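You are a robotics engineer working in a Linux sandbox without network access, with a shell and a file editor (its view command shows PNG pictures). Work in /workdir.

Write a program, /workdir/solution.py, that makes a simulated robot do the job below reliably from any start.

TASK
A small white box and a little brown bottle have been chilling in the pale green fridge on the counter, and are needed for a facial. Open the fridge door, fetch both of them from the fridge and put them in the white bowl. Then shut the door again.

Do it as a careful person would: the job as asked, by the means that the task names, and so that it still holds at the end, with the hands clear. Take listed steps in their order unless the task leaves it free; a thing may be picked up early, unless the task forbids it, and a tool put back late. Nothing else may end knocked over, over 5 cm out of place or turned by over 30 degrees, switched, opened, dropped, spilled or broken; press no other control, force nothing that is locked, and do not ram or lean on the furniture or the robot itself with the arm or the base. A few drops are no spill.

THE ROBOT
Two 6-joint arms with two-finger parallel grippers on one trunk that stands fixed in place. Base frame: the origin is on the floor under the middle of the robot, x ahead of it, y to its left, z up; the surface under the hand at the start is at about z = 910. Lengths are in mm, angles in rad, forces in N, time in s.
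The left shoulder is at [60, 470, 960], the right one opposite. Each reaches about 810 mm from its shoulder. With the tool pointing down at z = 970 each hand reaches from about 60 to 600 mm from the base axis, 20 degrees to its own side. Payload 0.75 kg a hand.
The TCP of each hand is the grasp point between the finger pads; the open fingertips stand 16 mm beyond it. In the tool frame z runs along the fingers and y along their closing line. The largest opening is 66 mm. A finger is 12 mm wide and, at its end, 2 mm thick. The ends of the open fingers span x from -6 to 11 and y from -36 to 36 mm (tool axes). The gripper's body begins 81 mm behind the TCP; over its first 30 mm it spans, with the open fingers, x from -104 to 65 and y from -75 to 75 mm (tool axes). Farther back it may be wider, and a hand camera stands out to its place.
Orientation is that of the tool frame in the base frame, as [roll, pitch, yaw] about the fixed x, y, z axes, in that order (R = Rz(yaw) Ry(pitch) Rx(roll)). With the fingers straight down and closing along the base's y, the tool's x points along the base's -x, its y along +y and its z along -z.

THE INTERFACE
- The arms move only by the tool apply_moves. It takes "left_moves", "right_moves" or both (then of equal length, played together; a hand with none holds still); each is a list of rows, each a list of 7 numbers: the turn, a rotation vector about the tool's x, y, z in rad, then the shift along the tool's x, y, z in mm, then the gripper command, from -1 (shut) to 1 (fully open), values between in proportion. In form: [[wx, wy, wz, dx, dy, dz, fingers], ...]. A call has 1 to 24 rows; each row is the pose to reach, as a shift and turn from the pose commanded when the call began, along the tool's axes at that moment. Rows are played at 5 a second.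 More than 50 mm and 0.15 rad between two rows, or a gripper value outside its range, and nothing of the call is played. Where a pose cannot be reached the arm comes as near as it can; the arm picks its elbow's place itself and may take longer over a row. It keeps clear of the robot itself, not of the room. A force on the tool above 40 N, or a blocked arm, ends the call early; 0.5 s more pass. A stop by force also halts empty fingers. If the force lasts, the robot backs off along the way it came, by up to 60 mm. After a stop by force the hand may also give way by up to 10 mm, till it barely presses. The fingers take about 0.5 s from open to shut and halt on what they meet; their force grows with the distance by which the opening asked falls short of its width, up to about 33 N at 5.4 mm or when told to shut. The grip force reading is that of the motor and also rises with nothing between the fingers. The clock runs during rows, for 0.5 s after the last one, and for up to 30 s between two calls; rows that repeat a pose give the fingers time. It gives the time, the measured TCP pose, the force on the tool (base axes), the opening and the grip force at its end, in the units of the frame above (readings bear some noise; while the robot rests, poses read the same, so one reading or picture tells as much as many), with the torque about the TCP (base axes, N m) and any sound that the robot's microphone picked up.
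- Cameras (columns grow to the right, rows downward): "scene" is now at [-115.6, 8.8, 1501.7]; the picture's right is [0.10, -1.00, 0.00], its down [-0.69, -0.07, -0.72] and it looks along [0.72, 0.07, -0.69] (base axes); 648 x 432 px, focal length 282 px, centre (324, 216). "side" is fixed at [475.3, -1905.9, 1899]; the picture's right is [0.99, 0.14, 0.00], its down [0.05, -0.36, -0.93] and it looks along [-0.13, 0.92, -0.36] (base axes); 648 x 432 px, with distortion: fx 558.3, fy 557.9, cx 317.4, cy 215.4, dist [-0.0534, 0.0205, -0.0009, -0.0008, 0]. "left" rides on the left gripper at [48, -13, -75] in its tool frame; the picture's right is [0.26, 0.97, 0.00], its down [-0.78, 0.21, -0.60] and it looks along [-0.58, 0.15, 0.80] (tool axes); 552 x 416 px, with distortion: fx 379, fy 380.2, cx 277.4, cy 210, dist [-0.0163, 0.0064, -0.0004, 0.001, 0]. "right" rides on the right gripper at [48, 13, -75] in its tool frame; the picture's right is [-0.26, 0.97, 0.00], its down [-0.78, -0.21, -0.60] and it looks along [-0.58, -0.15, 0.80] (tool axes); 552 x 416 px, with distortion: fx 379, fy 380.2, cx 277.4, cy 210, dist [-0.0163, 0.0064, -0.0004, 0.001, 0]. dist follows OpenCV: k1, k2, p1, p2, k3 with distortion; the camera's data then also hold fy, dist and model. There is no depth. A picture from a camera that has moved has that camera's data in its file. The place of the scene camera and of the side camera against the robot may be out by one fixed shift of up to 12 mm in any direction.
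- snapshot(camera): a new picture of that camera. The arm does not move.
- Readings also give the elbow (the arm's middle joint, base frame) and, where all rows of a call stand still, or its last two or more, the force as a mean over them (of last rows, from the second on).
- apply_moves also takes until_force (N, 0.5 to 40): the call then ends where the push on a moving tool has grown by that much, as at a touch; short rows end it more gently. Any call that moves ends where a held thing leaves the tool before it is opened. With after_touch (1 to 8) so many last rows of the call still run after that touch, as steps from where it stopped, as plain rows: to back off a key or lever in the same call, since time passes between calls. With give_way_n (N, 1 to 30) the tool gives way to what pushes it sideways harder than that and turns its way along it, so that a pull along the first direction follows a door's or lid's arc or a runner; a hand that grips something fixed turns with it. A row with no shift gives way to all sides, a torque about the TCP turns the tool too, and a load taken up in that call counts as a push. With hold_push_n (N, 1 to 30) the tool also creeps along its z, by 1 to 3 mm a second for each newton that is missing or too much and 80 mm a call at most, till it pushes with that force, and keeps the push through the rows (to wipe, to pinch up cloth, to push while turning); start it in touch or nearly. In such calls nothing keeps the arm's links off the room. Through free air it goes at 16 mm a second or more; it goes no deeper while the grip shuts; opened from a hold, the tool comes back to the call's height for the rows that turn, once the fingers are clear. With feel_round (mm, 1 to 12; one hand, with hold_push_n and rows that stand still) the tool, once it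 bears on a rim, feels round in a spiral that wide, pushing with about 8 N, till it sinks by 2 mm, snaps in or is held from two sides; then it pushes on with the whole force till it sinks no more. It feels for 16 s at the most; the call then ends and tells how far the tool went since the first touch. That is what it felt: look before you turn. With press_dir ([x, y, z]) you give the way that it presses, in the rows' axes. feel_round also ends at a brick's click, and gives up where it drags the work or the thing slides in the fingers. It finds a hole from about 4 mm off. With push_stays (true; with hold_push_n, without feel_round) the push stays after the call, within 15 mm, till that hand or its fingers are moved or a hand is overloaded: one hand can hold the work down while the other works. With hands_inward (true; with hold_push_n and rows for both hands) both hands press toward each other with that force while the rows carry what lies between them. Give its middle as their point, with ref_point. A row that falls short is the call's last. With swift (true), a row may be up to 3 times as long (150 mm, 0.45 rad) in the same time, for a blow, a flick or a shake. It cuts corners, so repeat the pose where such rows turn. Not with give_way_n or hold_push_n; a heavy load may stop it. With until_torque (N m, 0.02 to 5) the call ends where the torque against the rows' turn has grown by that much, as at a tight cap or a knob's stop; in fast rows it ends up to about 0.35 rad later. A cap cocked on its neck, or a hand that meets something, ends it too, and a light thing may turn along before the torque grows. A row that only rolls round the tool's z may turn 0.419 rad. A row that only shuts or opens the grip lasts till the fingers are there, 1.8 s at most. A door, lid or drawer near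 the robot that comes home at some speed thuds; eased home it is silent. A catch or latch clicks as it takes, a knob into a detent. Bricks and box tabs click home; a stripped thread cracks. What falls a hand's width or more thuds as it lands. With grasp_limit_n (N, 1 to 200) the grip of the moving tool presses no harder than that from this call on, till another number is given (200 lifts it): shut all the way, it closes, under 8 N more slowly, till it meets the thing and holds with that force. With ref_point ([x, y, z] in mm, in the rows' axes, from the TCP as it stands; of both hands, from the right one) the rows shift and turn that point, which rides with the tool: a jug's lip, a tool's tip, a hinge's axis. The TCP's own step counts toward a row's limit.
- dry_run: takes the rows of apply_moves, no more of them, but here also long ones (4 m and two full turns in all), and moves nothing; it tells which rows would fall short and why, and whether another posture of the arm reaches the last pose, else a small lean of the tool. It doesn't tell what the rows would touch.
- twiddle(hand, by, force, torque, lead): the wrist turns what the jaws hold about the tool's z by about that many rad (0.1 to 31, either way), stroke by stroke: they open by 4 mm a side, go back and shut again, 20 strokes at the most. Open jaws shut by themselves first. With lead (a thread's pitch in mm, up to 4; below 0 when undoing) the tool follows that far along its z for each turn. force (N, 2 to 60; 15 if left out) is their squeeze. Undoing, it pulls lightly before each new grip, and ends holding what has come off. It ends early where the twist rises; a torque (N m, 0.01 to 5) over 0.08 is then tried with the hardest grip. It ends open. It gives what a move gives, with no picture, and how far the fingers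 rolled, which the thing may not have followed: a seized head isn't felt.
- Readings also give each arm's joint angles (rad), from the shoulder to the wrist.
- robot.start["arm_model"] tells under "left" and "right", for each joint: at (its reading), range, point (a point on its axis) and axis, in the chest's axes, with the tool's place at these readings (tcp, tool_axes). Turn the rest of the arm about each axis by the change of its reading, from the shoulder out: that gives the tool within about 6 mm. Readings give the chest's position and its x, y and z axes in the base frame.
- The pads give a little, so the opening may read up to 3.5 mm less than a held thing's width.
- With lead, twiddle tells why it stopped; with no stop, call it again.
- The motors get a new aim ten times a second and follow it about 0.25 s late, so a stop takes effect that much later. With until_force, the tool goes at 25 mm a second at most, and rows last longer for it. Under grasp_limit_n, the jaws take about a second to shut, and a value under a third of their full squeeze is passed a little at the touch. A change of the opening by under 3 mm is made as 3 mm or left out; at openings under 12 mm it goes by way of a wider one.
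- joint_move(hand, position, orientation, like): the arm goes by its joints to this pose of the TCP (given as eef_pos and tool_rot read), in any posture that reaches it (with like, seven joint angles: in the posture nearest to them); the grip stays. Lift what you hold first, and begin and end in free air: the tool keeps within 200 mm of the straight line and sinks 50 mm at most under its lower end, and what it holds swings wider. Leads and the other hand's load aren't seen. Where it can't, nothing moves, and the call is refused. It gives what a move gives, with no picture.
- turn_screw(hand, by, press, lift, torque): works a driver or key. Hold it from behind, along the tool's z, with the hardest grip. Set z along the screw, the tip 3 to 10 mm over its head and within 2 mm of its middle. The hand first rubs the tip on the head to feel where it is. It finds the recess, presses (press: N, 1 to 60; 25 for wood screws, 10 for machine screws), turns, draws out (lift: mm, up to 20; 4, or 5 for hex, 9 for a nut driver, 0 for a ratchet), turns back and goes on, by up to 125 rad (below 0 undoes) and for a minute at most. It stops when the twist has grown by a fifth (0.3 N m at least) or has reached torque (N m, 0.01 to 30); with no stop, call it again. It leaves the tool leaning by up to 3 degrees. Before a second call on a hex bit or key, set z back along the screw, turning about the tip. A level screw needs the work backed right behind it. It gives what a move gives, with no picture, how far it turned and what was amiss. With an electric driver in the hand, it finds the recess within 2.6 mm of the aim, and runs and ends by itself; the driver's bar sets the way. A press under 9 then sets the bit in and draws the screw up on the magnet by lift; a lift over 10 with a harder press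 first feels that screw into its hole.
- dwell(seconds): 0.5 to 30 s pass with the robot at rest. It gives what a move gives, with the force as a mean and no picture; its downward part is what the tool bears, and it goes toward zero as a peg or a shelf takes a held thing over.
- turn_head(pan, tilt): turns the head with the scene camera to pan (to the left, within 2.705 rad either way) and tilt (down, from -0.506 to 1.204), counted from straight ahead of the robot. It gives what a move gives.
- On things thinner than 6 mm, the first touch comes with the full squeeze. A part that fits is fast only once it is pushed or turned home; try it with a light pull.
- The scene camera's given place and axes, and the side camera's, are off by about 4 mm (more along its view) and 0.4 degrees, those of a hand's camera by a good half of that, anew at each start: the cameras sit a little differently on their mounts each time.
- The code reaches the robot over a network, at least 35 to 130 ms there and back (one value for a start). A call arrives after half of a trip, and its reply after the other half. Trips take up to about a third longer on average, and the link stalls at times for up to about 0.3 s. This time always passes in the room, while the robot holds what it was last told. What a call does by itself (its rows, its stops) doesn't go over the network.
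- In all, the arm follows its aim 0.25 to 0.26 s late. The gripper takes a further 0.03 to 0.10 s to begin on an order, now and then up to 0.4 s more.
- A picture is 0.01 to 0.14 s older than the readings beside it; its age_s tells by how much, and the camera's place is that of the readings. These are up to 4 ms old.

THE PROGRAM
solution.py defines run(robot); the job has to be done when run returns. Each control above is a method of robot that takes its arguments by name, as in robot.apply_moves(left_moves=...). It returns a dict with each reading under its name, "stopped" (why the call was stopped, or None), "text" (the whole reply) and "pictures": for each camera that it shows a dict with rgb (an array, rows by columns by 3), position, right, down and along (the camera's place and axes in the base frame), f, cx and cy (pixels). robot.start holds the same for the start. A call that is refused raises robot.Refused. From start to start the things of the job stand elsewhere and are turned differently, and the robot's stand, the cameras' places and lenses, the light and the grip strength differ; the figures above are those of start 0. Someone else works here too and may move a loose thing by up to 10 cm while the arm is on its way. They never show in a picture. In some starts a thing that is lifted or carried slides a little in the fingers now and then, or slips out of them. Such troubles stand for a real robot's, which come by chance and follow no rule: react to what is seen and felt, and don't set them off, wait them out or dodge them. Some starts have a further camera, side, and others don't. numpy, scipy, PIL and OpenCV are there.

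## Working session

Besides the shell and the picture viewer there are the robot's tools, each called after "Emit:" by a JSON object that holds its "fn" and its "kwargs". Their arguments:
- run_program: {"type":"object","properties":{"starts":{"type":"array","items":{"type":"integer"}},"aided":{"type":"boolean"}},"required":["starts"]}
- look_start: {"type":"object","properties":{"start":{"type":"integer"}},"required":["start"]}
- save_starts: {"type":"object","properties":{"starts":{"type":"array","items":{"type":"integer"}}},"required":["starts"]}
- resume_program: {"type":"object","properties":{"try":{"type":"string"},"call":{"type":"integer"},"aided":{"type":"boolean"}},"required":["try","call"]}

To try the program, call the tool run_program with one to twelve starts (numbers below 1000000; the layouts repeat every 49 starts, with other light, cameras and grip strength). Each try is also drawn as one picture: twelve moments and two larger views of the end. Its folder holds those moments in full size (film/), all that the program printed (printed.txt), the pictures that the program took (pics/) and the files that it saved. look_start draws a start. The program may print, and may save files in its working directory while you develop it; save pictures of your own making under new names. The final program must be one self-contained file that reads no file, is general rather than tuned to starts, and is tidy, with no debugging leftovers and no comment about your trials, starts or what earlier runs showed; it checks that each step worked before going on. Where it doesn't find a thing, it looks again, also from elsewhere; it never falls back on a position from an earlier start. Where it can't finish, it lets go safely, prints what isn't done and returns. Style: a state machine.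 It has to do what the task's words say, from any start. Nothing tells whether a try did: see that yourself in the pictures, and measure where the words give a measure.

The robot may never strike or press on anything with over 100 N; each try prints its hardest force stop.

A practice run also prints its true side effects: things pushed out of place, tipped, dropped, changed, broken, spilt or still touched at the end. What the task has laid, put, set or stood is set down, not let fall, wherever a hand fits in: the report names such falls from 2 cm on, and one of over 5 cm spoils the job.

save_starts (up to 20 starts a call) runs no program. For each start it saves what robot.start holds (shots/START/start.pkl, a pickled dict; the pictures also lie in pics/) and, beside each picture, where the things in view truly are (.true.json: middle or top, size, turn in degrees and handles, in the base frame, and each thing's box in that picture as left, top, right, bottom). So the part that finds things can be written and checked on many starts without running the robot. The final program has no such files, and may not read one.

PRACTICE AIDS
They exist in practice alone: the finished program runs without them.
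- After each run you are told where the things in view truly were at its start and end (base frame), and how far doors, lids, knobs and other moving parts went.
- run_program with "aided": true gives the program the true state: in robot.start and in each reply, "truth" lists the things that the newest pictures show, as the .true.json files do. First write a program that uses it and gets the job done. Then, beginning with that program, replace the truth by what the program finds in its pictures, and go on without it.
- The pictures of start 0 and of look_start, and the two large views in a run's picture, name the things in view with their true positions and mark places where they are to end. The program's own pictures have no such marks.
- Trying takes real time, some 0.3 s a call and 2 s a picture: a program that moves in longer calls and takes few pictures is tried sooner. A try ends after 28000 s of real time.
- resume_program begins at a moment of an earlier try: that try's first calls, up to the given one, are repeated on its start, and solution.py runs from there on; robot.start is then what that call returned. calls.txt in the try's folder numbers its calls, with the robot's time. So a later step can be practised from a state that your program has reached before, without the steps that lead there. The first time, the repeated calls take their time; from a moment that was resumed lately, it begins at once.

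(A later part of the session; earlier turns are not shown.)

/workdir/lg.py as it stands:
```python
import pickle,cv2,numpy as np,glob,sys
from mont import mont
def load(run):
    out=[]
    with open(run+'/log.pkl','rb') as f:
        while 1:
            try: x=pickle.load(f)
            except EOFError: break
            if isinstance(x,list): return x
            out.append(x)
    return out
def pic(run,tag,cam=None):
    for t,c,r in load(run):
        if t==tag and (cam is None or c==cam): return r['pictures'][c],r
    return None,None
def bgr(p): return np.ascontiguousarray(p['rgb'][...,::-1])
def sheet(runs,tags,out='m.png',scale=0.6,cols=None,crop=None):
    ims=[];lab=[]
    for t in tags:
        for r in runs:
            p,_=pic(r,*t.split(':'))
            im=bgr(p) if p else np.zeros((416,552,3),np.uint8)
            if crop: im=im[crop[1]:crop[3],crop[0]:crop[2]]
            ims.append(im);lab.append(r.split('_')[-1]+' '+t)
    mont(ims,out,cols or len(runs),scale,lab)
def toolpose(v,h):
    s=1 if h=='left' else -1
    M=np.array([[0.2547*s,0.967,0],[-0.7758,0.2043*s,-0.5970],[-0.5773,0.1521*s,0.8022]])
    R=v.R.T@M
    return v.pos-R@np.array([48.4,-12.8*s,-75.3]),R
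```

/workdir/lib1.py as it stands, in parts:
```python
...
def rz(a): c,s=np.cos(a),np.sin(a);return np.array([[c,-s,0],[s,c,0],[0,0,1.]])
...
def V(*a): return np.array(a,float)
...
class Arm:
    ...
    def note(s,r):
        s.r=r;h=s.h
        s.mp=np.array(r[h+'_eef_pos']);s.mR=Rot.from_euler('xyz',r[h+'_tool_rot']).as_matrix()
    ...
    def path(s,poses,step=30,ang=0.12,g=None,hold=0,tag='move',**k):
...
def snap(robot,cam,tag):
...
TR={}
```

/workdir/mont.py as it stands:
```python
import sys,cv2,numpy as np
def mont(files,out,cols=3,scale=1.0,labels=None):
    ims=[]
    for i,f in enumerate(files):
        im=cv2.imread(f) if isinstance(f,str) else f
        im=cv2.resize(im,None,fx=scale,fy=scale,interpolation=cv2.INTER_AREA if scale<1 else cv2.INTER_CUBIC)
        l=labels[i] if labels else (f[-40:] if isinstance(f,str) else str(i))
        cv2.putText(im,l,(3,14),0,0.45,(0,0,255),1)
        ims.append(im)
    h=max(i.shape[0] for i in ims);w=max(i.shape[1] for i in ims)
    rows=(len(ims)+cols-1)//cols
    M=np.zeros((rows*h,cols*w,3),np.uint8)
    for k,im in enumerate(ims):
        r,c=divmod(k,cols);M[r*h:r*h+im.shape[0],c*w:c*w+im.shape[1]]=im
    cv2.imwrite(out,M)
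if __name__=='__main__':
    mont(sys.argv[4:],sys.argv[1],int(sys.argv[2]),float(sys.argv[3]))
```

```bash
cd /workdir; for s in 10 46 8; do echo == $s; grep -n "grip r\|press\|pull\|door12\|swing\|open\|offR" runs/006_start$s/log.txt | cut -c1-250; done; echo; for s in 10 15 29; do echo == 005 $s; grep -n "grip\|pull\|swing\|open" runs/005_start$s/log.txt | cut -c1-220 | head -12; done
```

```text
== 10
16:offR [ 6.9 16.3  7.5] 0.8647540983606558 0.5516649284083766
20:offR [-4.2  9.6  3.9] 0.7155322862129145 0.5470890350455619
23:offR [-0.4  9.6  8.3] 0.6113989637305699 0.5051226811719927
26:grip r t 25.8 goal [ 419.9  -31.1 1058.9] err [ 1.   0.4 -1.5] sag [-1.4 -2.8 -0.7] rot [-0.3  0.1 -0.2] F [-10.4, -13.8, 0.1] w 8.4 gf 29.1 q [1.12, 0.27, 0.0, 1.66, -1.44, 0.72, 1.72] 
28:press l t 28.5 goal [ 515.7  -32.8 1244.8] err [ -2.5   6.1 -12.2] sag [ -2.1   5.4 -17.6] rot [-2.5 -2.1  0.5] F [14.4, -11.3, 24.7] w 3.9 gf 0.0 q [0.78, 0.46, 0.0, 0.86, 0.36, 0.48, -0.36] 
29:  snap scene press door [463.0, -148.0, 1070.0] -0.0  | bowl [345.0, 131.0, 938.0] 146.0 0 | fridge [620.0, -150.0, 1065.0] -90.0 0 |
30:pull r t 29.7 goal [ 411.5  -32.3 1058.9] err [ 8.9  1.6 -1.4] sag [ 6.5 -1.6 -0.6] rot [ 0.2 -0.5 -1. ] F [9.5, 14.5, 3.8] w 8.4 gf 28.9 q [1.11, 0.27, 0.0, 1.66, -1.44, 0.71, 1.72] 
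31:pull r t 31.0 goal [ 403.1  -33.7 1058.9] err [ 9.1  2.  -1.4] sag [ 6.6 -1.1 -0.6] rot [-0.1 -0.6 -0.9] F [13.4, 17.8, 5.7] w 8.4 gf 28.4 q [1.12, 0.24, 0.0, 1.69, -1.42, 0.69, 1.69] 
32:pull r t 32.0 goal [ 394.8  -35.5 1058.9] err [10.8  2.6 -1.4] sag [ 8.4 -0.6 -0.6] rot [ 0.1 -0.7 -1. ] F [16.2, 23.0, 3.4] w 8.4 gf 28.9 q [1.12, 0.22, 0.0, 1.71, -1.4, 0.67, 1.68] 
33:pull r t 33.0 goal [ 386.6  -37.6 1058.9] err [ 7.8  2.5 -1.6] sag [ 5.4 -0.7 -0.8] rot [-0.1 -0.5 -0.9] F [7.5, 13.8, 4.4] w 8.4 gf 28.6 q [1.13, 0.19, 0.0, 1.74, -1.37, 0.66, 1.64] 
34:pull r t 34.0 goal [ 378.4  -39.9 1058.9] err [ 7.5  3.  -1.5] sag [ 5.  -0.2 -0.7] rot [ 0.  -0.6 -0.7] F [7.6, 14.0, 4.0] w 8.4 gf 28.8 q [1.14, 0.17, 0.0, 1.77, -1.35, 0.64, 1.62] 
35:pull r t 35.0 goal [ 370.3  -42.5 1058.9] err [ 6.9  3.5 -1.8] sag [ 4.4  0.4 -1. ] rot [ 0.  -0.7 -0.9] F [6.7, 12.9, 4.7] w 8.4 gf 28.6 q [1.15, 0.14, 0.0, 1.79, -1.33, 0.62, 1.59] 
36:  snap scene door12 door [438.0, -148.0, 1070.0] 10.6  | bowl [345.0, 131.0, 938.0] 146.0 0 | fridge [620.0, -150.0, 1065.0] -90.0 0 |
40:swing r t 44.4 goal [ 211.8 -323.1 1058.9] err [-0.8  1.5 -5.6] sag [-3.2 -1.7 -4.8] rot [-0.4 -0.4 -0. ] F [-7.1, 4.8, -6.9] w 8.1 gf 28.9 q [-0.05, -0.75, 0.0, 2.46, 0.91, 1.45, -1.67] 
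41:  snap scene open door [316.0, -281.0, 1070.0] 95.4  | bowl [345.0, 131.0, 938.0] 146.0 0 | fridge [620.0, -150.0, 1065.0] -90.0 0 | bottle [500.0, -105.0, 1005.0] 90.0 0 | box [500.0, -170.0, 1010.0] 90.0 0 |
== 46
16:offR [ 29.1 -14.6 -13. ] 0.7530864197530864 0.4444585678644999
20:offR [ 25.8 -11.3 -15.8] 0.6464285714285715 0.30906062653294747
23:offR [ 20.9 -11.6 -30. ] 0.5996810207336523 0.3211533337912185
26:grip r t 27.2 goal [ 441.1   47.7 1020.7] err [ 2.5 -0.4  2.3] sag [-0.2 -3.   5.1] rot [ 1.6  0.4 -1. ] F [-8.6, -13.5, 2.1] w 8.4 gf 32.6 q [1.14, 0.57, 0.0, 1.3, -1.38, 0.76, 1.68] 
28:press l t 29.8 goal [ 517.8   67.7 1251. ] err [ -0.2   1.8 -24.5] sag [ -2.3   5.3 -22.1] rot [-3.8 -1.1  0.8] F [18.3, -10.9, 24.7] w 2.4 gf 0.0 q [0.61, 0.21, 0.0, 1.28, 0.88, 0.44, -0.87] 
29:  snap scene press door [463.0, -49.0, 1070.0] -0.0  | bowl [429.0, 246.0, 938.0] -179.0 0 | fridge [620.0, -50.0, 1065.0] -90.0 0 |
30:pull r t 31.0 goal [ 432.7   46.6 1020.7] err [10.2  0.5  2.1] sag [ 7.5 -2.1  4.9] rot [ 1.8 -0.4 -1.4] F [14.0, 22.6, 6.2] w 8.4 gf 32.8 q [1.14, 0.56, 0.0, 1.31, -1.39, 0.74, 1.68] 
31:pull r t 32.1 goal [ 424.3   45.1 1020.7] err [15.1  1.5  2.8] sag [12.4 -1.1  5.6] rot [ 2.4 -0.4 -1.7] F [-3.3, -9.9, -2.7] w 8.4 gf 33.0 q [1.14, 0.55, 0.0, 1.34, -1.38, 0.71, 1.68] stopped in row 2 (right hand): the force on the tool passed it
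32:pull r t 33.7 goal [ 416.    43.3 1020.7] err [18.7 -4.1  3.1] sag [16.  -6.7  5.9] rot [ 3.3 -1.7 -3.4] F [23.7, 25.7, 4.2] w 8.1 gf 33.5 q [1.14, 0.52, 0.0, 1.39, -1.42, 0.72, 1.74]  stops so far: 1, the hardest at 40 N
33:pull r t 34.6 goal [ 407.8   41.3 1020.7] err [20.7 -7.2  3.3] sag [18.  -9.8  6.1] rot [ 3.3 -1.8 -3.9] F [21.5, 22.3, 2.0] w 8.1 gf 33.1 q [1.15, 0.49, 0.0, 1.43, -1.42, 0.71, 1.73]  stops so far: 1, the hardest at 40 N
34:pull r t 35.6 goal [ 399.7   38.9 1020.7] err [23.7 -9.   3.7] sag [ 21.1 -11.6   6.5] rot [ 3.3 -1.9 -4.5] F [21.6, 24.1, 3.1] w 8.1 gf 33.1 q [1.15, 0.46, 0.0, 1.47, -1.41, 0.69, 1.73]  stops so far: 1, the hardest at 40 N
35:pull r t 36.6 goal [ 391.6   36.3 1020.7] err [ 26.3 -10.5   4.2] sag [ 23.6 -13.1   7. ] rot [ 3.3 -2.  -4.8] F [23.3, 22.5, 2.0] w 8.1 gf 33.3 q [1.15, 0.44, 0.0, 1.5, -1.4, 0.67, 1.72]  stops so far: 1, the hardest at 40 N
36:  snap scene door12 door [451.0, -65.0, 1070.0] 0.1  | bowl [429.0, 246.0, 938.0] -179.0 0 | fridge [607.0, -47.0, 1065.0] -83.0 0 |
40:swing r t 45.7 goal [ 233.  -244.3 1020.7] err [-19.   20.4   8.3] sag [-21.7  17.8  11.1] rot [ 6.5 -1.5  0.4] F [-9.3, 14.7, 26.0] w 8.1 gf 33.4 q [0.5, -0.61, 0.0, 2.54, 1.15, 0.89, -1.63]  stops so far: 1, the hardest at 40 N
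41:  snap scene open door [314.0, -192.0, 1062.0] 83.5  | bowl [429.0, 246.0, 938.0] -179.0 0 | fridge [598.0, -48.0, 1070.0] -82.0 3 | bottle [476.0, -18.0, 1005.0] 97.0 3 | box [484.0, -83.0, 1011.0] 97.0 3 |
== 8
15:offR [-15.3  48.2  32.2] 0.41630901287553645 0.3895919826893181
18:offR [-24.    1.7 -16.5] 0.03350083752093802 0.13931665671543483
23:offR [ 4.2 18.5 -8.3] 0.0035211267605633804 0.07900487290537772
28:grip r t 29.2 goal [ 520.5  158.7 1050.1] err [ 2.8 -0.2 -6.9] sag [-20.5  17.1  -5.3] rot [-0.9 -0.4  2.3] F [-2.2, 6.5, 1.0] w 0.0 gf 22.0 q [0.99, 1.01, 0.0, 0.61, -1.52, 0.22, 1.52] 
30:press l t 32.1 goal [ 625.9  170.2 1244.5] err [-3.2  2.  -7.6] sag [-3.5  5.5 -7.5] rot [-3.8 -1.2  1. ] F [-1.8, 1.0, -1.3] w 2.8 gf 0.3 q [0.3, 0.42, 0.0, 0.93, 1.02, 0.77, -0.99] stopped in row 10 (left hand): the force on the tool passed its 
31:  snap scene press door [567.0, 67.0, 1070.0] 0.0  | bowl [520.0, 339.0, 938.0] 76.0 0 | fridge [724.0, 56.0, 1065.0] -94.0 0 |
32:pull r t 33.2 goal [ 512.1  157.5 1050.1] err [  6.2  -0.2 -27.6] sag [-17.1  17.1 -26. ] rot [-1.7  0.2  2.2] F [9.1, 13.2, -13.0] w 0.0 gf 22.4 q [0.99, 0.99, 0.0, 0.69, -1.56, 0.21, 1.56]  stops so far: 1, the hardest at 40 N
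33:pull r t 34.4 goal [ 503.8  156.  1050.1] err [  5.9  -0.8 -29.5] sag [-17.4  16.4 -27.9] rot [-2.3  0.   1.9] F [2.6, 7.0, -8.9] w 0.0 gf 21.9 q [1.0, 0.94, 0.0, 0.76, -1.49, 0.2, 1.49]  stops so far: 1, the hardest at 40 N
34:pull r t 35.4 goal [ 495.5  154.3 1050.1] err [  5.6  -1.3 -26.5] sag [-17.7  16.  -24.9] rot [-1.8  0.3  1.9] F [7.6, 14.5, -11.0] w 0.0 gf 21.3 q [1.0, 0.9, 0.0, 0.81, -1.4, 0.19, 1.41]  stops so far: 1, the hardest at 40 N
35:pull r t 36.4 goal [ 487.3  152.2 1050.1] err [  5.   -0.7 -26.4] sag [-18.3  16.5 -24.8] rot [-1.7  0.1  2. ] F [7.1, 14.3, -12.1] w 0.0 gf 22.5 q [1.01, 0.87, 0.0, 0.86, -1.31, 0.19, 1.33]  stops so far: 1, the hardest at 40 N
36:pull r t 37.4 goal [ 479.2  149.9 1050.1] err [  5.8  -2.  -26. ] sag [-17.4  15.3 -24.4] rot [-1.9  0.1  2.1] F [5.7, 16.5, -10.5] w 0.0 gf 22.4 q [1.01, 0.83, 0.0, 0.9, -1.16, 0.18, 1.17]  stops so far: 1, the hardest at 40 N
37:pull r t 38.4 goal [ 471.1  147.3 1050.1] err [  5.9  -1.3 -24.2] sag [-17.4  16.  -22.6] rot [-1.6  0.   2.1] F [6.5, 16.4, -10.4] w 0.0 gf 22.1 q [1.02, 0.8, 0.0, 0.94, -1.02, 0.18, 1.04]  stops so far: 1, the hardest at 40 N
38:  snap scene door12 door [567.0, 67.0, 1070.0] 0.0  | bowl [520.0, 339.0, 938.0] 76.0 0 | fridge [724.0, 56.0, 1065.0] -94.0 0 |
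42:swing r t 47.6 goal [ 312.8 -132.3 1050.1] err [15.4 -9.3 -5.5] sag [-7.9  8.  -3.9] rot [-0.5 -0.5  2.3] F [10.5, 8.8, 0.6] w 0.0 gf 22.6 q [0.59, -0.11, 0.0, 2.0, 0.96, 0.87, -1.45]  stops so far: 1, the hardest at 40 N
43:  snap scene open door [567.0, 67.0, 1070.0] 0.0  | bowl [520.0, 339.0, 938.0] 76.0 0 | fridge [724.0, 56.0, 1065.0] -94.0 0 |

== 005 10
12:grip r t 15.1 goal [ 419.3  -41.1 1065.8] err [-2.7  8.5 -0.4] sag [-11.2   7.8   2. ] rot [0.5 0.1 1.3] F [-9.6, -3.5, 3.7] w 9.0 gf 29.1 q [1.11, 0.24, 0.0, 1.75, -1.67, 0.68, 1.92] 
13:swing r t 16.5 goal [ 370.3  -52.7 1065.8] err [17.5  0.3 -0.5] sag [ 9.  -0.4  1.9] rot [ 0.3 -0.6 -1.2] F [19.4, 24.2, 5.3] w 9.0 gf 29.0 q [1.13, 0.12, 0.0, 1.9, -1.73, 0.65, 1.98] 
15:swing r t 21.8 goal [ 202.9 -246.7 1065.8] err [14.1 -0.3  3.6] sag [ 5.6 -1.   6. ] rot [-0.1 -2.4 -0.6] F [12.2, 10.8, 8.7] w 9.3 gf 29.4 q [0.79, -0.9, 0.0, 2.56, 0.5, 0.48, -0.62] 
17:swing r t 27.3 goal [ 272.  -505.7 1065.8] err [ 8.6  5.5 -4.8] sag [ 0.1  4.8 -2.4] rot [ 1.1 -1.   0.2] F [-2.5, 19.0, -8.4] w 8.4 gf 29.3 q [-0.76, -0.23, 0.0, 2.1, 0.74, 1.86, -2.22] 
18:swing r t 28.3 goal [ 289.6 -521.2 1065.8] err [ 8.1  6.  -4.9] sag [-0.4  5.3 -2.5] rot [ 1.2 -0.5  0.2] F [-5.2, 18.7, -6.6] w 8.4 gf 28.6 q [-0.74, -0.15, 0.0, 2.0, 0.73, 1.87, -2.23] 
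== 005 15
9:grip r t 12.8 goal [ 469.3   58.9 1065.8] err [ 9.4 -8.   1.1] sag [ 7.5 -9.4  1.1] rot [-0.2  0.  -1.3] F [-7.0, -16.8, 1.4] w 11.6 gf 33.2 q [1.09, 0.59, 0.0, 1.17, -1.39, 0.71, 1.55] 
10:swing r t 14.2 goal [ 419.9   47.3 1065.8] err [ 27.  -12.2   2.4] sag [ 25.2 -13.6   2.4] rot [-0.3 -1.1 -2.8] F [24.2, 21.8, 6.2] w 11.6 gf 32.7 q [1.11, 0.46, 0.0, 1.4, -1.5, 0.65, 1.67] 
12:swing r t 19.4 goal [ 258.1 -140.5 1065.8] err [ -6.    8.1 -10.3] sag [ -7.9   6.7 -10.3] rot [-1.6  0.7  1.4] F [0.9, 18.0, -4.8] w 11.6 gf 33.1 q [1.01, -0.41, 0.0, 2.31, 0.35, 0.24, -0.39] 
14:swing r t 24.9 goal [ 309.4 -372.3 1065.8] err [-8.   1.   0.8] sag [-9.9 -0.4  0.8] rot [0.8 0.6 0. ] F [-24.7, -4.3, 2.1] w 11.6 gf 33.4 q [-0.28, -0.41, 0.0, 2.24, 0.94, 1.52, -1.83] 
15:swing r t 26.6 goal [ 357.4 -411.6 1065.8] err [-5.6 -4.7  1. ] sag [-7.5 -6.1  1. ] rot [ 0.4  0.8 -1.4] F [-20.9, -8.6, 6.3] w 11.6 gf 33.3 q [-0.36, -0.18, 0.0, 2.01, 0.87, 1.61, -1.92] 
== 005 29
14:grip r t 17.0 goal [ 469.3    8.9 1065.8] err [ 6.2 -0.5 -0.8] sag [-21.6  21.    8.3] rot [ 0.4 -0.3  2.9] F [-11.8, 5.7, 4.5] w 0.0 gf 25.7 q [1.03, 0.43, 0.0, 1.46, -1.59, 0.57, 1.76] 
15:swing r t 18.4 goal [ 424.4   -1.6 1065.8] err [ 32.7 -19.6 -24.3] sag [  4.9   1.9 -15.2] rot [-1.3  0.8 -0.4] F [10.8, 17.0, -2.0] w 0.0 gf 25.4 q [1.01, 0.33, 0.0, 1.66, -1.71, 0.51, 1.89] 
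17:swing r t 22.4 goal [ 286.8 -166.  1065.8] err [ 53.   50.2 -14.6] sag [25.2 71.7 -5.5] rot [  3.7  -2.7 -11.1] F [7.8, 13.8, -0.7] w 0.0 gf 25.8 q [0.92, -0.2, 0.0, 2.21, -1.47, 0.03, 1.47] 
19:swing r t 23.2 goal [ 360.4 -367.4 1065.8] err [-21.3 248.7 -14.7] sag [-49.1 270.2  -5.6] rot [  8.3  -4.4 -24.9] F [8.3, 13.1, -0.1] w 0.0 gf 26.1 q [0.91, -0.21, 0.0, 2.22, -1.43, 0.02, 1.43] 
20:swing r t 23.9 goal [ 498.3 -417.4 1065.8] err [-159.2  297.1  -15.6] sag [-187.   318.6   -6.5] rot [ 11.6  -4.9 -34.2] F [8.6, 13.8, -0.2] w 0.0 gf 25.3 q [0.91, -0.21, 0.0, 2.22, -1.42, 0.02, 1.42] 
```

```bash
cd /workdir; cat > e4.py <<'EOF'
def run(robot):
    L=Arm(robot,'left');R=Arm(robot,'right')
    snap(robot,'scene','before')
    d=TR['door'];piv=V(*d['pivot']);h=V(*d['handles'][0])
    q0=R.mp+V(2,2,0);R.p=q0.copy();pv=piv+(q0-h);pv[2]=piv[2];R.g=-1;R0=R.mR
    def arc(th): return pv+rz(np.radians(th))@(q0-pv),rz(np.radians(th*0.6))@R0
    R.path([arc(11.5)],step=50,ang=0.15,tag='pull',hold=1)
    snap(robot,'scene','after');print(*[(k,x['centre'],x.get('yaw',x.get('now')),x.get('tilt','')) for k,x in TR.items()],R.r['stopped'],R.mp-q0)
    R.path([arc(th) for th in (16,20,25,30)],step=25,tag='swing')
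    snap(robot,'scene','after');print(*[(k,x['centre'],x.get('yaw',x.get('now')),x.get('tilt','')) for k,x in TR.items()],R.r['stopped'],R.mp-q0)
EOF
cat lib1.py e4.py > solution.py
```

```text
(no output)
```

Emit:
{"fn": "resume_program", "kwargs": {"try": "006_start15", "call": 26, "aided": true}}

```text
start 15: the program ran to its end; ended at 30 s after 5 calls; force stops 0; side effects: mini fridge was pushed out of place; mini fridge door is still touched; picture: runs/007_start15/film.png
truly, at the start (base frame, mm): skincare fridge door middle [513.0, -49.0, 1070.0], turned to 0.0 degrees (shut 0.0, open 115.0); manicure soak bowl middle [378.0, 132.0, 938.0], turned 133.0 degrees; coconut oil bottle middle [480.0, 510.0, 979.0], turned -90.0 degrees; cooling globe middle [450.0, 410.0, 972.0], turned 90.0 degrees; almond oil bottle middle [480.0, 610.0, 979.0], turned -90.0 degrees; cooling globe middle [570.0, 410.0, 972.0], turned 90.0 degrees; teal wax pot middle [450.0, 730.0, 954.0], turned 90.0 degrees; skincare fridge power switch middle [580.0, -189.0, 960.0], turned to -10.0 degrees (shut -10.0, open 10.0); jade roller stone middle [600.0, 295.0, 921.0], turned to 1.6 degrees (shut 0.0, open 360.0); skincare fridge middle [670.0, -50.0, 1065.0], turned -90.0 degrees; massage oil warmer power switch middle [676.0, 555.0, 945.0], turned to -10.0 degrees (shut -10.0, open 10.0)
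truly, at the end (base frame, mm): skincare fridge door middle [466.0, -81.0, 1070.0], turned to 0.6 degrees (shut 0.0, open 115.0); manicure soak bowl middle [378.0, 132.0, 938.0], turned 133.0 degrees; skincare fridge middle [610.0, -13.0, 1065.0], turned -64.0 degrees; skincare fridge power switch middle [589.0, -177.0, 960.0], turned to -10.0 degrees (shut -10.0, open 10.0); jade roller middle [600.0, 233.0, 918.0], turned -180.0 degrees; foot balm tube middle [770.0, 32.0, 1525.0], turned -89.0 degrees; foot balm tube middle [767.0, 126.0, 1525.0], turned -89.0 degrees; foot balm tube middle [770.0, -50.0, 1525.0], turned -89.0 degrees; salt scrub jar middle [791.0, 240.0, 1485.0], turned -91.0 degrees; jade roller stone middle [600.0, 295.0, 921.0], turned to 1.6 degrees (shut 0.0, open 360.0); cooling globe middle [450.0, 410.0, 972.0], turned 90.0 degrees; salt scrub jar middle [791.0, 353.0, 1485.0], turned -91.0 degrees
truly, parts that move: skincare fridge door turns from 0 (shut) to 115 (open) degrees: 0 at the start, 0 to 0.6 on the way, 0.6 at the end; skincare fridge power switch turns from -10 (shut) to 10 (open) degrees: -10 at the start, -10 to -10 on the way, -10 at the end; jade roller stone turns from 0 (shut) to 360 (open) degrees: 1.6 at the start, 1.6 to 1.6 on the way, 1.6 at the end; massage oil warmer power switch turns from -10 (shut) to 10 (open) degrees: -10 at the start, -10 to -10 on the way, -10 at the end
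('door', [498.0, -58.0, 1070.0], 0.1, '') ('bowl', [378.0, 132.0, 938.0], 133.0, 0) ('fridge', [654.0, -37.0, 1065.0], -82.0, 0) None [-31.2 -18.3   1.6]
('door', [466.0, -81.0, 1070.0], 0.6, '') ('bowl', [378.0, 132.0, 938.0], 133.0, 0) ('fridge', [610.0, -13.0, 1065.0], -64.0, 0) None [-89.6 -60.5   3.7]
```

Emit:
{"fn": "resume_program", "kwargs": {"try": "006_start29", "call": 29, "aided": true}}

```text
start 29: the program ran to its end; ended at 31 s after 5 calls; force stops 0; side effects: mini fridge was pushed out of place; mini fridge door is still touched; picture: runs/008_start29/film.png
truly, at the start (base frame, mm): skincare fridge door middle [513.0, -99.0, 1070.0], turned to 0.0 degrees (shut 0.0, open 115.0); manicure soak bowl middle [405.0, 193.0, 938.0], turned -114.0 degrees; coconut oil bottle middle [480.0, 460.0, 979.0], turned -90.0 degrees; almond oil bottle middle [480.0, 560.0, 979.0], turned -90.0 degrees; cooling globe middle [450.0, 360.0, 972.0], turned 90.0 degrees; teal wax pot middle [450.0, 680.0, 954.0], turned 90.0 degrees; cooling globe middle [570.0, 360.0, 972.0], turned 90.0 degrees; skincare fridge middle [670.0, -100.0, 1065.0], turned -90.0 degrees; massage oil warmer power switch middle [676.0, 505.0, 945.0], turned to -10.0 degrees (shut -10.0, open 10.0); jade roller stone middle [600.0, 245.0, 921.0], turned to 1.6 degrees (shut 0.0, open 360.0)
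truly, at the end (base frame, mm): skincare fridge door middle [463.0, -127.0, 1070.0], turned to 0.1 degrees (shut 0.0, open 115.0); manicure soak bowl middle [405.0, 193.0, 938.0], turned -114.0 degrees; skincare fridge middle [608.0, -65.0, 1065.0], turned -67.0 degrees; jade roller middle [600.0, 183.0, 918.0], turned 180.0 degrees; foot balm tube middle [770.0, -18.0, 1525.0], turned -89.0 degrees; foot balm tube middle [767.0, 75.0, 1525.0], turned -89.0 degrees; foot balm tube middle [770.0, -101.0, 1525.0], turned -89.0 degrees; salt scrub jar middle [791.0, 189.0, 1485.0], turned -91.0 degrees; jade roller stone middle [600.0, 245.0, 921.0], turned to 1.6 degrees (shut 0.0, open 360.0); cooling globe middle [450.0, 360.0, 972.0], turned 90.0 degrees; salt scrub jar middle [792.0, 302.0, 1485.0], turned -91.0 degrees
truly, parts that move: skincare fridge door turns from 0 (shut) to 115 (open) degrees: 0 at the start, 0 to 0.1 on the way, 0.1 at the end; massage oil warmer power switch turns from -10 (shut) to 10 (open) degrees: -10 at the start, -10 to -10 on the way, -10 at the end; jade roller stone turns from 0 (shut) to 360 (open) degrees: 1.6 at the start, 1.6 to 1.6 on the way, 1.6 at the end
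('door', [498.0, -107.0, 1070.0], 0.1, '') ('bowl', [405.0, 193.0, 938.0], -114.0, 0) ('fridge', [655.0, -87.0, 1065.0], -82.0, 0) None [-33.9 -17.   -1.7]
('door', [463.0, -127.0, 1070.0], 0.1, '') ('bowl', [405.0, 193.0, 938.0], -114.0, 0) ('fridge', [608.0, -65.0, 1065.0], -67.0, 0) None [-97.5 -56.2  -5. ]
```

Emit:
{"fn": "resume_program", "kwargs": {"try": "006_start46", "call": 25, "aided": true}}

```text
start 46: the program ran to its end; ended at 30 s after 5 calls; force stops 0; side effects: mini fridge was pushed out of place; mini fridge door is still touched; picture: runs/009_start46/film.png
truly, at the start (base frame, mm): skincare fridge door middle [463.0, -49.0, 1070.0], turned to 0.0 degrees (shut 0.0, open 115.0); manicure soak bowl middle [429.0, 246.0, 938.0], turned -179.0 degrees; skincare fridge power switch middle [530.0, -189.0, 960.0], turned to -10.0 degrees (shut -10.0, open 10.0); skincare fridge middle [620.0, -50.0, 1065.0], turned -90.0 degrees; jade roller middle [550.0, 233.0, 918.0], turned 180.0 degrees; cooling globe middle [400.0, 410.0, 972.0], turned 90.0 degrees; jade roller stone middle [550.0, 295.0, 921.0], turned to 1.6 degrees (shut 0.0, open 360.0)
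truly, at the end (base frame, mm): skincare fridge door middle [405.0, -84.0, 1070.0], turned to 0.2 degrees (shut 0.0, open 115.0); manicure soak bowl middle [429.0, 246.0, 938.0], turned -179.0 degrees; skincare fridge middle [553.0, -29.0, 1065.0], turned -69.0 degrees; skincare fridge power switch middle [519.0, -191.0, 960.0], turned to -10.0 degrees (shut -10.0, open 10.0); jade roller middle [550.0, 233.0, 918.0], turned 180.0 degrees; foot balm tube middle [720.0, 32.0, 1525.0], turned -89.0 degrees; foot balm tube middle [717.0, 125.0, 1525.0], turned -89.0 degrees; foot balm tube middle [720.0, -51.0, 1525.0], turned -89.0 degrees; salt scrub jar middle [741.0, 239.0, 1485.0], turned -91.0 degrees; skincare fridge plug middle [834.0, 70.0, 1050.0], turned -90.0 degrees; jade roller stone middle [550.0, 295.0, 921.0], turned to 1.6 degrees (shut 0.0, open 360.0); skincare fridge cord middle [757.0, 93.0, 945.0]; cooling globe middle [400.0, 410.0, 972.0], turned 90.0 degrees; salt scrub jar middle [742.0, 352.0, 1485.0], turned -91.0 degrees
truly, parts that move: skincare fridge door turns from 0 (shut) to 115 (open) degrees: 0 at the start, 0 to 0.2 on the way, 0.2 at the end; skincare fridge power switch turns from -10 (shut) to 10 (open) degrees: -10 at the start, -10 to -10 on the way, -10 at the end; jade roller stone turns from 0 (shut) to 360 (open) degrees: 1.6 at the start, 1.6 to 1.6 on the way, 1.6 at the end
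('door', [447.0, -59.0, 1070.0], 0.1, '') ('bowl', [429.0, 246.0, 938.0], -179.0, 0) ('fridge', [603.0, -42.0, 1065.0], -83.0, 0) None [-31.1 -18.5   1.6]
('door', [405.0, -84.0, 1070.0], 0.1, '') ('bowl', [429.0, 246.0, 938.0], -179.0, 0) ('fridge', [553.0, -29.0, 1065.0], -69.0, 0) None [-95.1 -56.8   4.1]
```

```bash
cd /workdir; cat > t5.py <<'EOF'
from lg import *
from scipy.spatial.transform import Rotation as Rot
np.set_printoptions(precision=1,suppress=True,linewidth=200)
for s in (10,29,46):
    print(s)
    for t,c,r in load(f'runs/006_start{s}'):
        if t in('tour','grasped'):
            b=[x for x in r['truth'] if x['name']=='lavender oil bottle']
            p,R,w,q=r['arms']['left']
            if b:
                b=b[0];d=np.array(b['centre'])-p
                print(t,p,'base',d,'tool',R.T@d,'yaw',round(b['yaw']-np.degrees(np.arctan2(R[1,2],R[0,2])),1),'tilt',b['tilt'],w,np.round(q,2).tolist())
            else: print(t,p,'hidden')
print(b)
EOF
python3 t5.py; python3 -c "
from lg import *
sheet(['runs/006_start10','runs/006_start46','runs/006_start8'],['high','clear','press'],scale=0.8)"
```

```text
10
grasped [ 512.1  -95.7 1024.9] base [-11.1  -7.3 -19.9] tool [ 20.9 -11.4   2.5] yaw 116.7 tilt 1 12.0 [1.04, 0.88, 0.0, 0.65, -0.83, 0.76, 0.96]
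tour [ 512.5  -95.8 1037.3] base [-11.5  -7.2 -19.3] tool [ 20.5 -11.5   1.8] yaw 116.6 tilt 1 12.0 [1.04, 0.9, 0.0, 0.6, -0.8, 0.8, 0.91]
tour [ 427.   -57.7 1050.5] base [-12.   -7.3 -20.5] tool [ 21.5 -12.2   2.3] yaw 115.2 tilt 1 12.0 [1.15, 0.53, 0.0, 1.2, -1.03, 0.76, 1.24]
tour [ 402.1   97.6 1074.5] base [-11.1  -9.6 -19.5] tool [ 20.4 -13.2   2.3] yaw 115.0 tilt 1 12.0 [1.06, 0.05, 0.0, 1.83, -1.2, 0.69, 1.46]
tour [ 400.5  103.4 1084. ] base [ -8.5 -11.4 -17. ] tool [ 19.6 -10.1  -2.1] yaw 115.5 tilt 2 12.0 [1.18, 0.27, 0.0, 1.51, -1.16, 1.3, 1.66]
tour [ 353.1  218.4 1083.5] base [ -9.1  -7.4 -18.5] tool [ 18.4 -11.1   4.4] yaw 115.8 tilt 1 12.0 [0.87, -0.44, 0.0, 2.3, -1.02, 0.37, 1.14]
tour [ 349.7  224.2 1086.6] base [ -7.7 -11.2 -16.6] tool [ 18.2 -11.4   0.2] yaw 115.8 tilt 2 12.0 [1.15, -0.25, 0.0, 2.13, -1.22, 1.07, 1.69]
tour [ 302.6  297.2 1087.7] base [ -6.6 -10.2 -15.7] tool [ 16.9 -10.4   0.8] yaw 115.6 tilt 2 12.0 [1.23, -0.55, 0.0, 2.37, -1.18, 1.16, 1.64]
tour [ 448.6  302.4 1104.8] base [ -6.6  -9.4 -16.8] tool [17.9 -9.6  1.3] yaw 115.6 tilt 1 12.0 [0.68, -0.27, 0.0, 2.09, -1.15, 0.67, 1.38]
tour [ 453.7  298.7 1099.5] base [ -6.7  -3.7 -18.5] tool [18.5 -6.2  4.4] yaw 117.5 tilt 1 12.0 [0.39, -0.33, 0.0, 2.14, 0.22, 0.23, -0.24]
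tour [ 350.8  222.5 1135.7] base [ -7.8 -10.5 -16.7] tool [ 18.3 -10.6   0.2] yaw 115.7 tilt 1 12.0 [1.15, -0.28, 0.0, 1.99, -1.14, 1.14, 1.5]
tour [ 351.1  222.  1082.4] base [ -8.1 -11.  -17.4] tool [ 19.3 -10.9   0.1] yaw 115.6 tilt 2 12.0 [1.15, -0.23, 0.0, 2.13, -1.23, 1.07, 1.72]
tour [ 398.8  102.8 1085.4] base [-10.8  -9.8 -19.4] tool [ 20.3 -13.1   2.3] yaw 115.4 tilt 0 12.0 [1.07, 0.01, 0.0, 1.85, -1.21, 0.69, 1.47]
29
grasped [ 519.6  -67.8 1032. ] base [  1.4   7.8 -24. ] tool [22.   7.6  9.8] yaw 114.9 tilt 1 12.0 [1.04, 0.88, 0.0, 0.65, -0.95, 0.9, 1.11]
tour [ 518.9  -67.4 1043.7] base [  1.1   7.4 -24.7] tool [22.7  7.1 10.1] yaw 114.9 tilt 2 12.0 [1.04, 0.88, 0.0, 0.61, -0.91, 0.93, 1.05]
tour [ 426.7  -47.4 1057.2] base [  1.3   9.4 -24.2] tool [22.4  8.6 10. ] yaw 114.2 tilt 3 12.0 [1.18, 0.58, 0.0, 1.1, -1.07, 0.96, 1.32]
tour [ 402.8   96.4 1072.7] base [  1.2   8.6 -23.7] tool [22.1  8.   9.2] yaw 115.4 tilt 2 12.0 [1.06, 0.05, 0.0, 1.84, -1.21, 0.68, 1.48]
tour [ 399.9  102.  1082.7] base [ -0.9   7.  -24.7] tool [22.2  6.6 11.1] yaw 114.8 tilt 2 12.0 [1.18, 0.27, 0.0, 1.51, -1.16, 1.3, 1.66]
tour [ 353.3  217.  1081.6] base [  0.7   8.  -23.6] tool [22.7  7.1  7.6] yaw 115.4 tilt 1 12.0 [0.88, -0.44, 0.0, 2.3, -1.04, 0.38, 1.17]
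tour [ 349.6  222.  1084.3] base [ -1.6   8.  -25.3] tool [23.6  7.6  9.5] yaw 115.7 tilt 2 12.0 [1.16, -0.24, 0.0, 2.13, -1.23, 1.07, 1.69]
tour [ 304.5  297.6 1086.5] base [ -2.5   7.4 -25.5] tool [24.2  7.2  8.8] yaw 115.6 tilt 2 12.0 [1.22, -0.55, 0.0, 2.37, -1.19, 1.16, 1.65]
tour [ 448.7  300.9 1102.4] base [ -1.7   7.1 -24.4] tool [22.7  6.9  9.2] yaw 115.5 tilt 1 12.0 [0.68, -0.26, 0.0, 2.09, -1.16, 0.68, 1.4]
tour [ 453.9  297.1 1097.1] base [ -1.9   4.9 -23.1] tool [22.3  3.7  7.1] yaw 115.1 tilt 2 12.0 [0.4, -0.32, 0.0, 2.15, 0.17, 0.22, -0.18]
tour [ 348.5  221.7 1134.2] base [ -1.5   7.3 -26.2] tool [24.3  7.  10.2] yaw 114.7 tilt 2 12.0 [1.16, -0.28, 0.0, 1.99, -1.14, 1.14, 1.51]
tour [ 349.6  220.8 1080.1] base [ -1.6   7.2 -25.1] tool [23.3  7.3  9.4] yaw 115.7 tilt 1 12.0 [1.16, -0.23, 0.0, 2.14, -1.23, 1.07, 1.73]
tour [ 397.1  102.5 1081.4] base [  0.9   8.5 -23.4] tool [22.   8.1  8.5] yaw 115.3 tilt 1 12.0 [1.07, 0.02, 0.0, 1.86, -1.22, 0.7, 1.5]
46
grasped [ 486.7  -11.  1028.9] base [-12.7  -5.  -23.9] tool [26.8 -6.3 -0.8] yaw 97.6 tilt 2 11.6 [1.08, 0.66, 0.0, 1.06, -1.14, 0.99, 1.45]
tour [ 486.   -10.7 1033.2] base [-13.   -5.3 -23.2] tool [26.2 -6.9 -1.1] yaw 97.4 tilt 2 11.6 [1.08, 0.66, 0.0, 1.04, -1.12, 1.01, 1.41]
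tour [ 389.4   -8.1 1052.3] base [-14.4  -4.9 -25.3] tool [28.6 -7.2 -1.2] yaw 96.8 tilt 3 11.9 [1.26, 0.49, 0.0, 1.26, -1.14, 1.15, 1.52]
tour [ 403.6   94.3 1068.4] base [-16.6  -3.3 -23.4] tool [27.3 -9.2 -2.4] yaw 97.1 tilt 2 11.9 [1.07, 0.06, 0.0, 1.83, -1.22, 0.69, 1.5]
tour [ 401.1  100.1 1081.6] base [-12.1  -7.1 -25.6] tool [28.7 -5.4 -0.8] yaw 97.8 tilt 2 11.9 [1.18, 0.28, 0.0, 1.5, -1.16, 1.29, 1.66]
tour [ 354.2  215.6 1078.7] base [-16.2  -3.6 -20.7] tool [ 23.9 -11.4  -1.8] yaw 98.4 tilt 3 11.9 [0.88, -0.42, 0.0, 2.3, -1.07, 0.37, 1.19]
tour [ 351.1  220.8 1083.2] base [-15.1  -5.8 -25.2] tool [29.2 -6.1 -2.8] yaw 97.6 tilt 2 11.9 [1.15, -0.23, 0.0, 2.13, -1.23, 1.07, 1.7]
tour [ 303.4  295.8 1082.6] base [-15.4  -6.8 -24.6] tool [28.8 -7.  -3.3] yaw 97.6 tilt 2 11.9 [1.23, -0.54, 0.0, 2.37, -1.19, 1.16, 1.66]
tour [ 448.5  299.9 1102. ] base [-13.5  -6.9 -22. ] tool [25.7 -7.  -2.6] yaw 98.5 tilt 2 11.9 [0.69, -0.26, 0.0, 2.09, -1.17, 0.68, 1.41]
tour [ 454.8  296.5 1094.1] base [ -8.8   4.5 -14.1] tool [17.1  0.4 -2.3] yaw 101.1 tilt 4 11.9 [0.4, -0.31, 0.0, 2.15, 0.16, 0.22, -0.18]
tour [ 350.7  221.1 1132.8] base [-14.7  -7.1 -24.8] tool [28.6 -7.5 -2.5] yaw 97.8 tilt 2 11.9 [1.15, -0.27, 0.0, 2.0, -1.14, 1.13, 1.51]
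tour [ 351.   219.3 1077.7] base [-15.   -6.3 -25.7] tool [29.6 -6.3 -2.5] yaw 97.9 tilt 2 11.9 [1.16, -0.22, 0.0, 2.14, -1.24, 1.06, 1.73]
tour [ 399.7  100.5 1081.2] base [-15.7  -3.5 -24.2] tool [27.6 -8.8 -1.7] yaw 97.8 tilt 2 11.9 [1.07, 0.02, 0.0, 1.85, -1.23, 0.68, 1.5]
{'name': 'lavender oil bottle', 'centre': [384.0, 97.0, 1057.0], 'size': [30.0, 29.0, 93.0], 'yaw': 78.0, 'tilt': 2, 'foot_top_z': [1010.0, 1104.0]}
```

View /workdir/m.png

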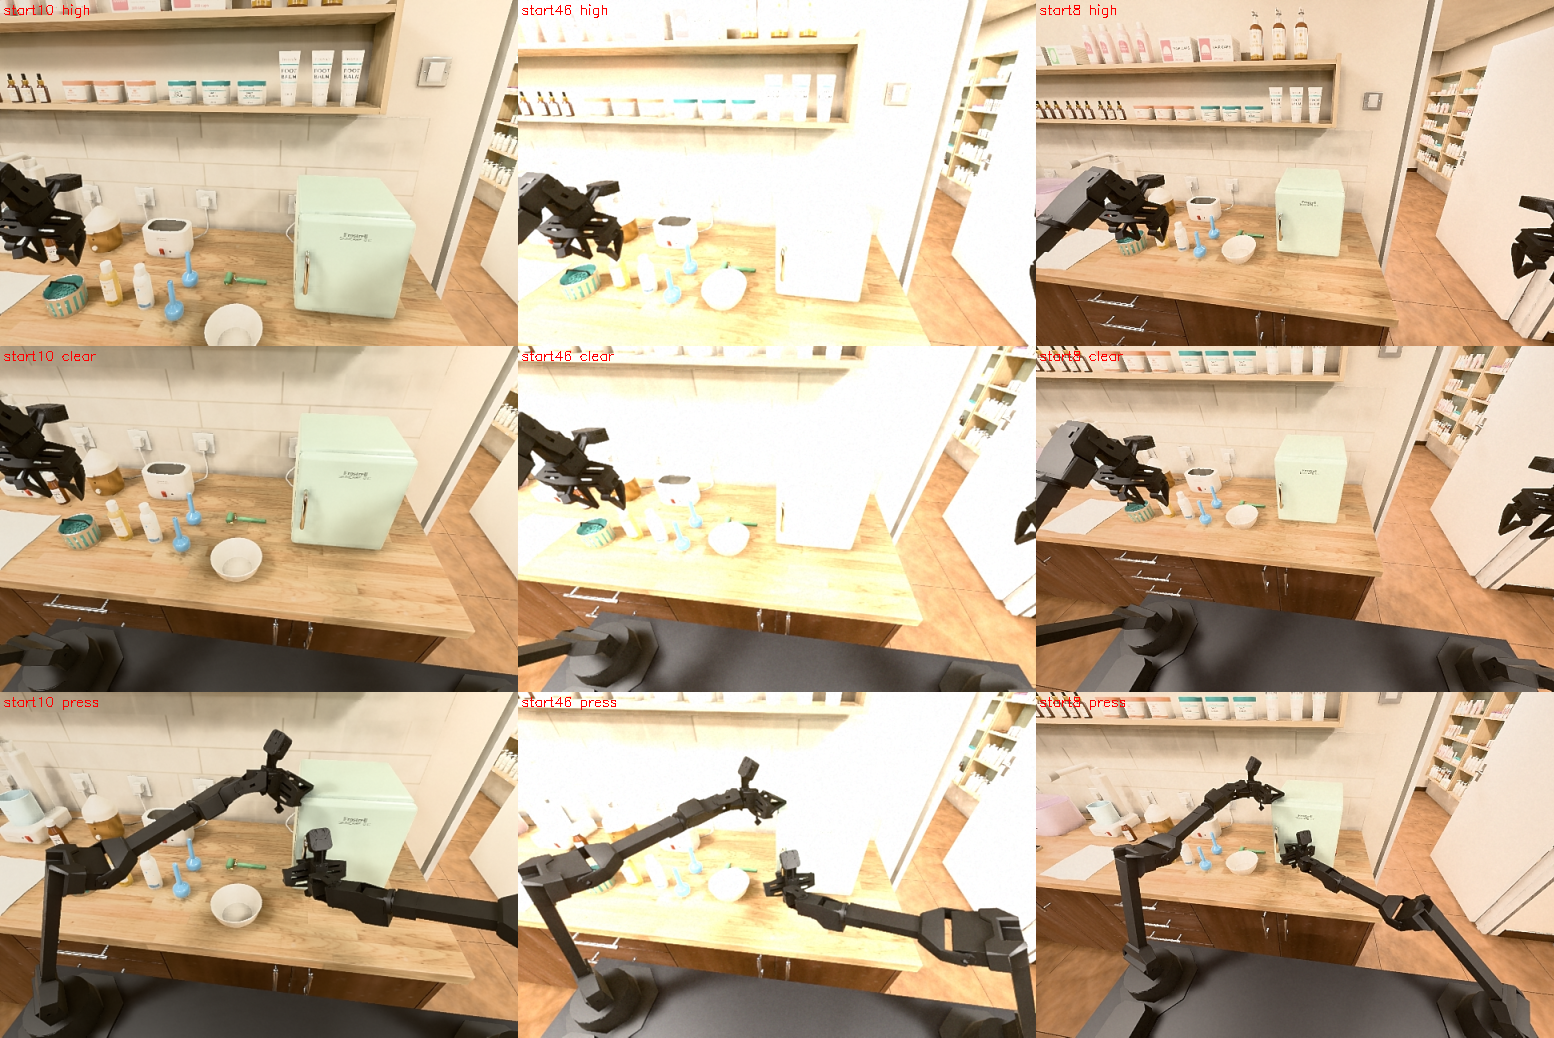

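```bash
cd /workdir; cat > e4.py <<'EOF'
def st(robot,R,q0):
    snap(robot,'scene','after');print(*[(k,x['centre'],x.get('yaw',x.get('now')),x.get('tilt','')) for k,x in TR.items() if k in('door','fridge')],R.r['stopped'],R.mp-q0,R.r['right_contact_force'],[l for l in R.r['text'].split('\n') if not l.startswith(('left','right','chest','head','time_s','truth'))])
def run(robot):
    L=Arm(robot,'left');R=Arm(robot,'right')
    q0=R.mp.copy()
    d=R.mR.T@V(-np.cos(0.25),np.sin(0.25),0)
    for k in range(3):
        r=robot.apply_moves(right_moves=[[0,0,0,*map(float,d*5*i),-1] for i in range(1,7)],give_way_n=3);R.note(r)
        st(robot,R,q0)
EOF
cat lib1.py e4.py > solution.py
```

```text
(no output)
```

Emit:
{"fn": "resume_program", "kwargs": {"try": "006_start15", "call": 26, "aided": true}}

```text
start 15: the program ran to its end; ended at 33 s after 6 calls; force stops 2, the hardest at 40 N; side effects: mini fridge door is still touched; picture: runs/010_start15/film.png
truly, at the start (base frame, mm): skincare fridge door middle [513.0, -49.0, 1070.0], turned to 0.0 degrees (shut 0.0, open 115.0); manicure soak bowl middle [378.0, 132.0, 938.0], turned 133.0 degrees; coconut oil bottle middle [480.0, 510.0, 979.0], turned -90.0 degrees; cooling globe middle [450.0, 410.0, 972.0], turned 90.0 degrees; almond oil bottle middle [480.0, 610.0, 979.0], turned -90.0 degrees; cooling globe middle [570.0, 410.0, 972.0], turned 90.0 degrees; teal wax pot middle [450.0, 730.0, 954.0], turned 90.0 degrees; skincare fridge power switch middle [580.0, -189.0, 960.0], turned to -10.0 degrees (shut -10.0, open 10.0); jade roller stone middle [600.0, 295.0, 921.0], turned to 1.6 degrees (shut 0.0, open 360.0); skincare fridge middle [670.0, -50.0, 1065.0], turned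 -90.0 degrees; massage oil warmer power switch middle [676.0, 555.0, 945.0], turned to -10.0 degrees (shut -10.0, open 10.0)
truly, at the end (base frame, mm): skincare fridge door middle [508.0, -54.0, 1070.0], turned to 0.1 degrees (shut 0.0, open 115.0); manicure soak bowl middle [378.0, 132.0, 938.0], turned 133.0 degrees; skincare fridge middle [665.0, -48.0, 1065.0], turned -87.0 degrees; jade roller middle [600.0, 233.0, 918.0], turned -180.0 degrees; skincare fridge power switch middle [581.0, -190.0, 960.0], turned to -10.0 degrees (shut -10.0, open 10.0); jade roller stone middle [600.0, 295.0, 921.0], turned to 1.6 degrees (shut 0.0, open 360.0); foot balm tube middle [770.0, 32.0, 1525.0], turned -89.0 degrees; foot balm tube middle [767.0, 126.0, 1525.0], turned -89.0 degrees; foot balm tube middle [770.0, -50.0, 1525.0], turned -89.0 degrees; cooling globe middle [450.0, 410.0, 972.0], turned 90.0 degrees; salt scrub jar middle [791.0, 240.0, 1485.0], turned -91.0 degrees; cooling globe middle [570.0, 410.0, 972.0], turned 90.0 degrees; salt scrub jar middle [791.0, 353.0, 1485.0], turned -91.0 degrees
truly, parts that move: skincare fridge door turns from 0 (shut) to 115 (open) degrees: 0 at the start, 0 to 0.1 on the way, 0.1 at the end; skincare fridge power switch turns from -10 (shut) to 10 (open) degrees: -10 at the start, -10 to -10 on the way, -10 at the end; jade roller stone turns from 0 (shut) to 360 (open) degrees: 1.6 at the start, 1.6 to 1.6 on the way, 1.6 at the end; massage oil warmer power switch turns from -10 (shut) to 10 (open) degrees: -10 at the start, -10 to -10 on the way, -10 at the end
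('door', [511.0, -50.0, 1070.0], 0.0, '') ('fridge', [669.0, -49.0, 1065.0], -89.0, 0) stopped in row 6 (right hand): the force on the tool passed its limit at 40 N (the readings are from after the stop); the commanded pose is now the measured one [-3.1 -2.1  0.9] [-1.1, -1.0, -1.8] ['stops so far: 1, the hardest at 40 N', 'stopped in row 6 (right hand): the force on the tool passed its limit at 40 N (the readings are from after the stop); the commanded pose is now the measured one']
('door', [510.0, -51.0, 1070.0], 0.1, '') ('fridge', [667.0, -48.0, 1065.0], -89.0, 0) stopped in row 6 (right hand): the force on the tool passed its limit at 40 N (the readings are from after the stop); the commanded pose is now the measured one [-6.4 -4.3  1.4] [-1.9, -8.1, -4.0] ['stops so far: 2, the hardest at 40 N', 'stopped in row 6 (right hand): the force on the tool passed its limit at 40 N (the readings are from after the stop); the commanded pose is now the measured one']
('door', [508.0, -54.0, 1070.0], 0.1, '') ('fridge', [665.0, -48.0, 1065.0], -87.0, 0) None [-11.7  -8.3   2.6] [27.3, 24.8, 5.3] ['stops so far: 2, the hardest at 40 N']
```

Emit:
{"fn": "resume_program", "kwargs": {"try": "006_start29", "call": 29, "aided": true}}

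```text
start 29: the program ran to its end; ended at 34 s after 6 calls; force stops 0; side effects: mini fridge door is still touched; mini fridge door does not stay where it was left; picture: runs/011_start29/film.png
truly, at the start (base frame, mm): skincare fridge door middle [513.0, -99.0, 1070.0], turned to 0.0 degrees (shut 0.0, open 115.0); manicure soak bowl middle [405.0, 193.0, 938.0], turned -114.0 degrees; coconut oil bottle middle [480.0, 460.0, 979.0], turned -90.0 degrees; almond oil bottle middle [480.0, 560.0, 979.0], turned -90.0 degrees; cooling globe middle [450.0, 360.0, 972.0], turned 90.0 degrees; teal wax pot middle [450.0, 680.0, 954.0], turned 90.0 degrees; cooling globe middle [570.0, 360.0, 972.0], turned 90.0 degrees; skincare fridge middle [670.0, -100.0, 1065.0], turned -90.0 degrees; massage oil warmer power switch middle [676.0, 505.0, 945.0], turned to -10.0 degrees (shut -10.0, open 10.0); jade roller stone middle [600.0, 245.0, 921.0], turned to 1.6 degrees (shut 0.0, open 360.0)
truly, at the end (base frame, mm): skincare fridge door middle [492.0, -99.0, 1070.0], turned to 8.3 degrees (shut 0.0, open 115.0); manicure soak bowl middle [405.0, 193.0, 938.0], turned -114.0 degrees; skincare fridge middle [668.0, -99.0, 1065.0], turned -89.0 degrees; jade roller middle [600.0, 183.0, 918.0], turned 180.0 degrees; jade roller stone middle [600.0, 245.0, 921.0], turned to 1.6 degrees (shut 0.0, open 360.0); foot balm tube middle [770.0, -18.0, 1525.0], turned -89.0 degrees; foot balm tube middle [767.0, 75.0, 1525.0], turned -89.0 degrees; foot balm tube middle [770.0, -101.0, 1525.0], turned -89.0 degrees; cooling globe middle [450.0, 360.0, 972.0], turned 90.0 degrees; salt scrub jar middle [791.0, 189.0, 1485.0], turned -91.0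 degrees; cooling globe middle [570.0, 360.0, 972.0], turned 90.0 degrees; skincare fridge cord middle [843.0, 7.0, 938.0]; salt scrub jar middle [792.0, 302.0, 1485.0], turned -91.0 degrees
truly, parts that move: skincare fridge door turns from 0 (shut) to 115 (open) degrees: 0 at the start, 0 to 8.3 on the way, 8.3 at the end; massage oil warmer power switch turns from -10 (shut) to 10 (open) degrees: -10 at the start, -10 to -10 on the way, -10 at the end; jade roller stone turns from 0 (shut) to 360 (open) degrees: 1.6 at the start, 1.6 to 1.6 on the way, 1.6 at the end
('door', [511.0, -100.0, 1070.0], 0.1, '') ('fridge', [668.0, -99.0, 1065.0], -89.0, 0) None [-4.6 -1.2  0.5] [27.5, 20.8, 5.6] []
('door', [499.0, -99.0, 1070.0], 5.3, '') ('fridge', [668.0, -99.0, 1065.0], -89.0, 0) None [-24.2  -4.4   1.1] [14.3, 0.7, 6.7] []
('door', [492.0, -99.0, 1070.0], 8.3, '') ('fridge', [668.0, -99.0, 1065.0], -89.0, 0) None [-34.9  -6.9   1.4] [22.0, -3.5, 5.0] []
```

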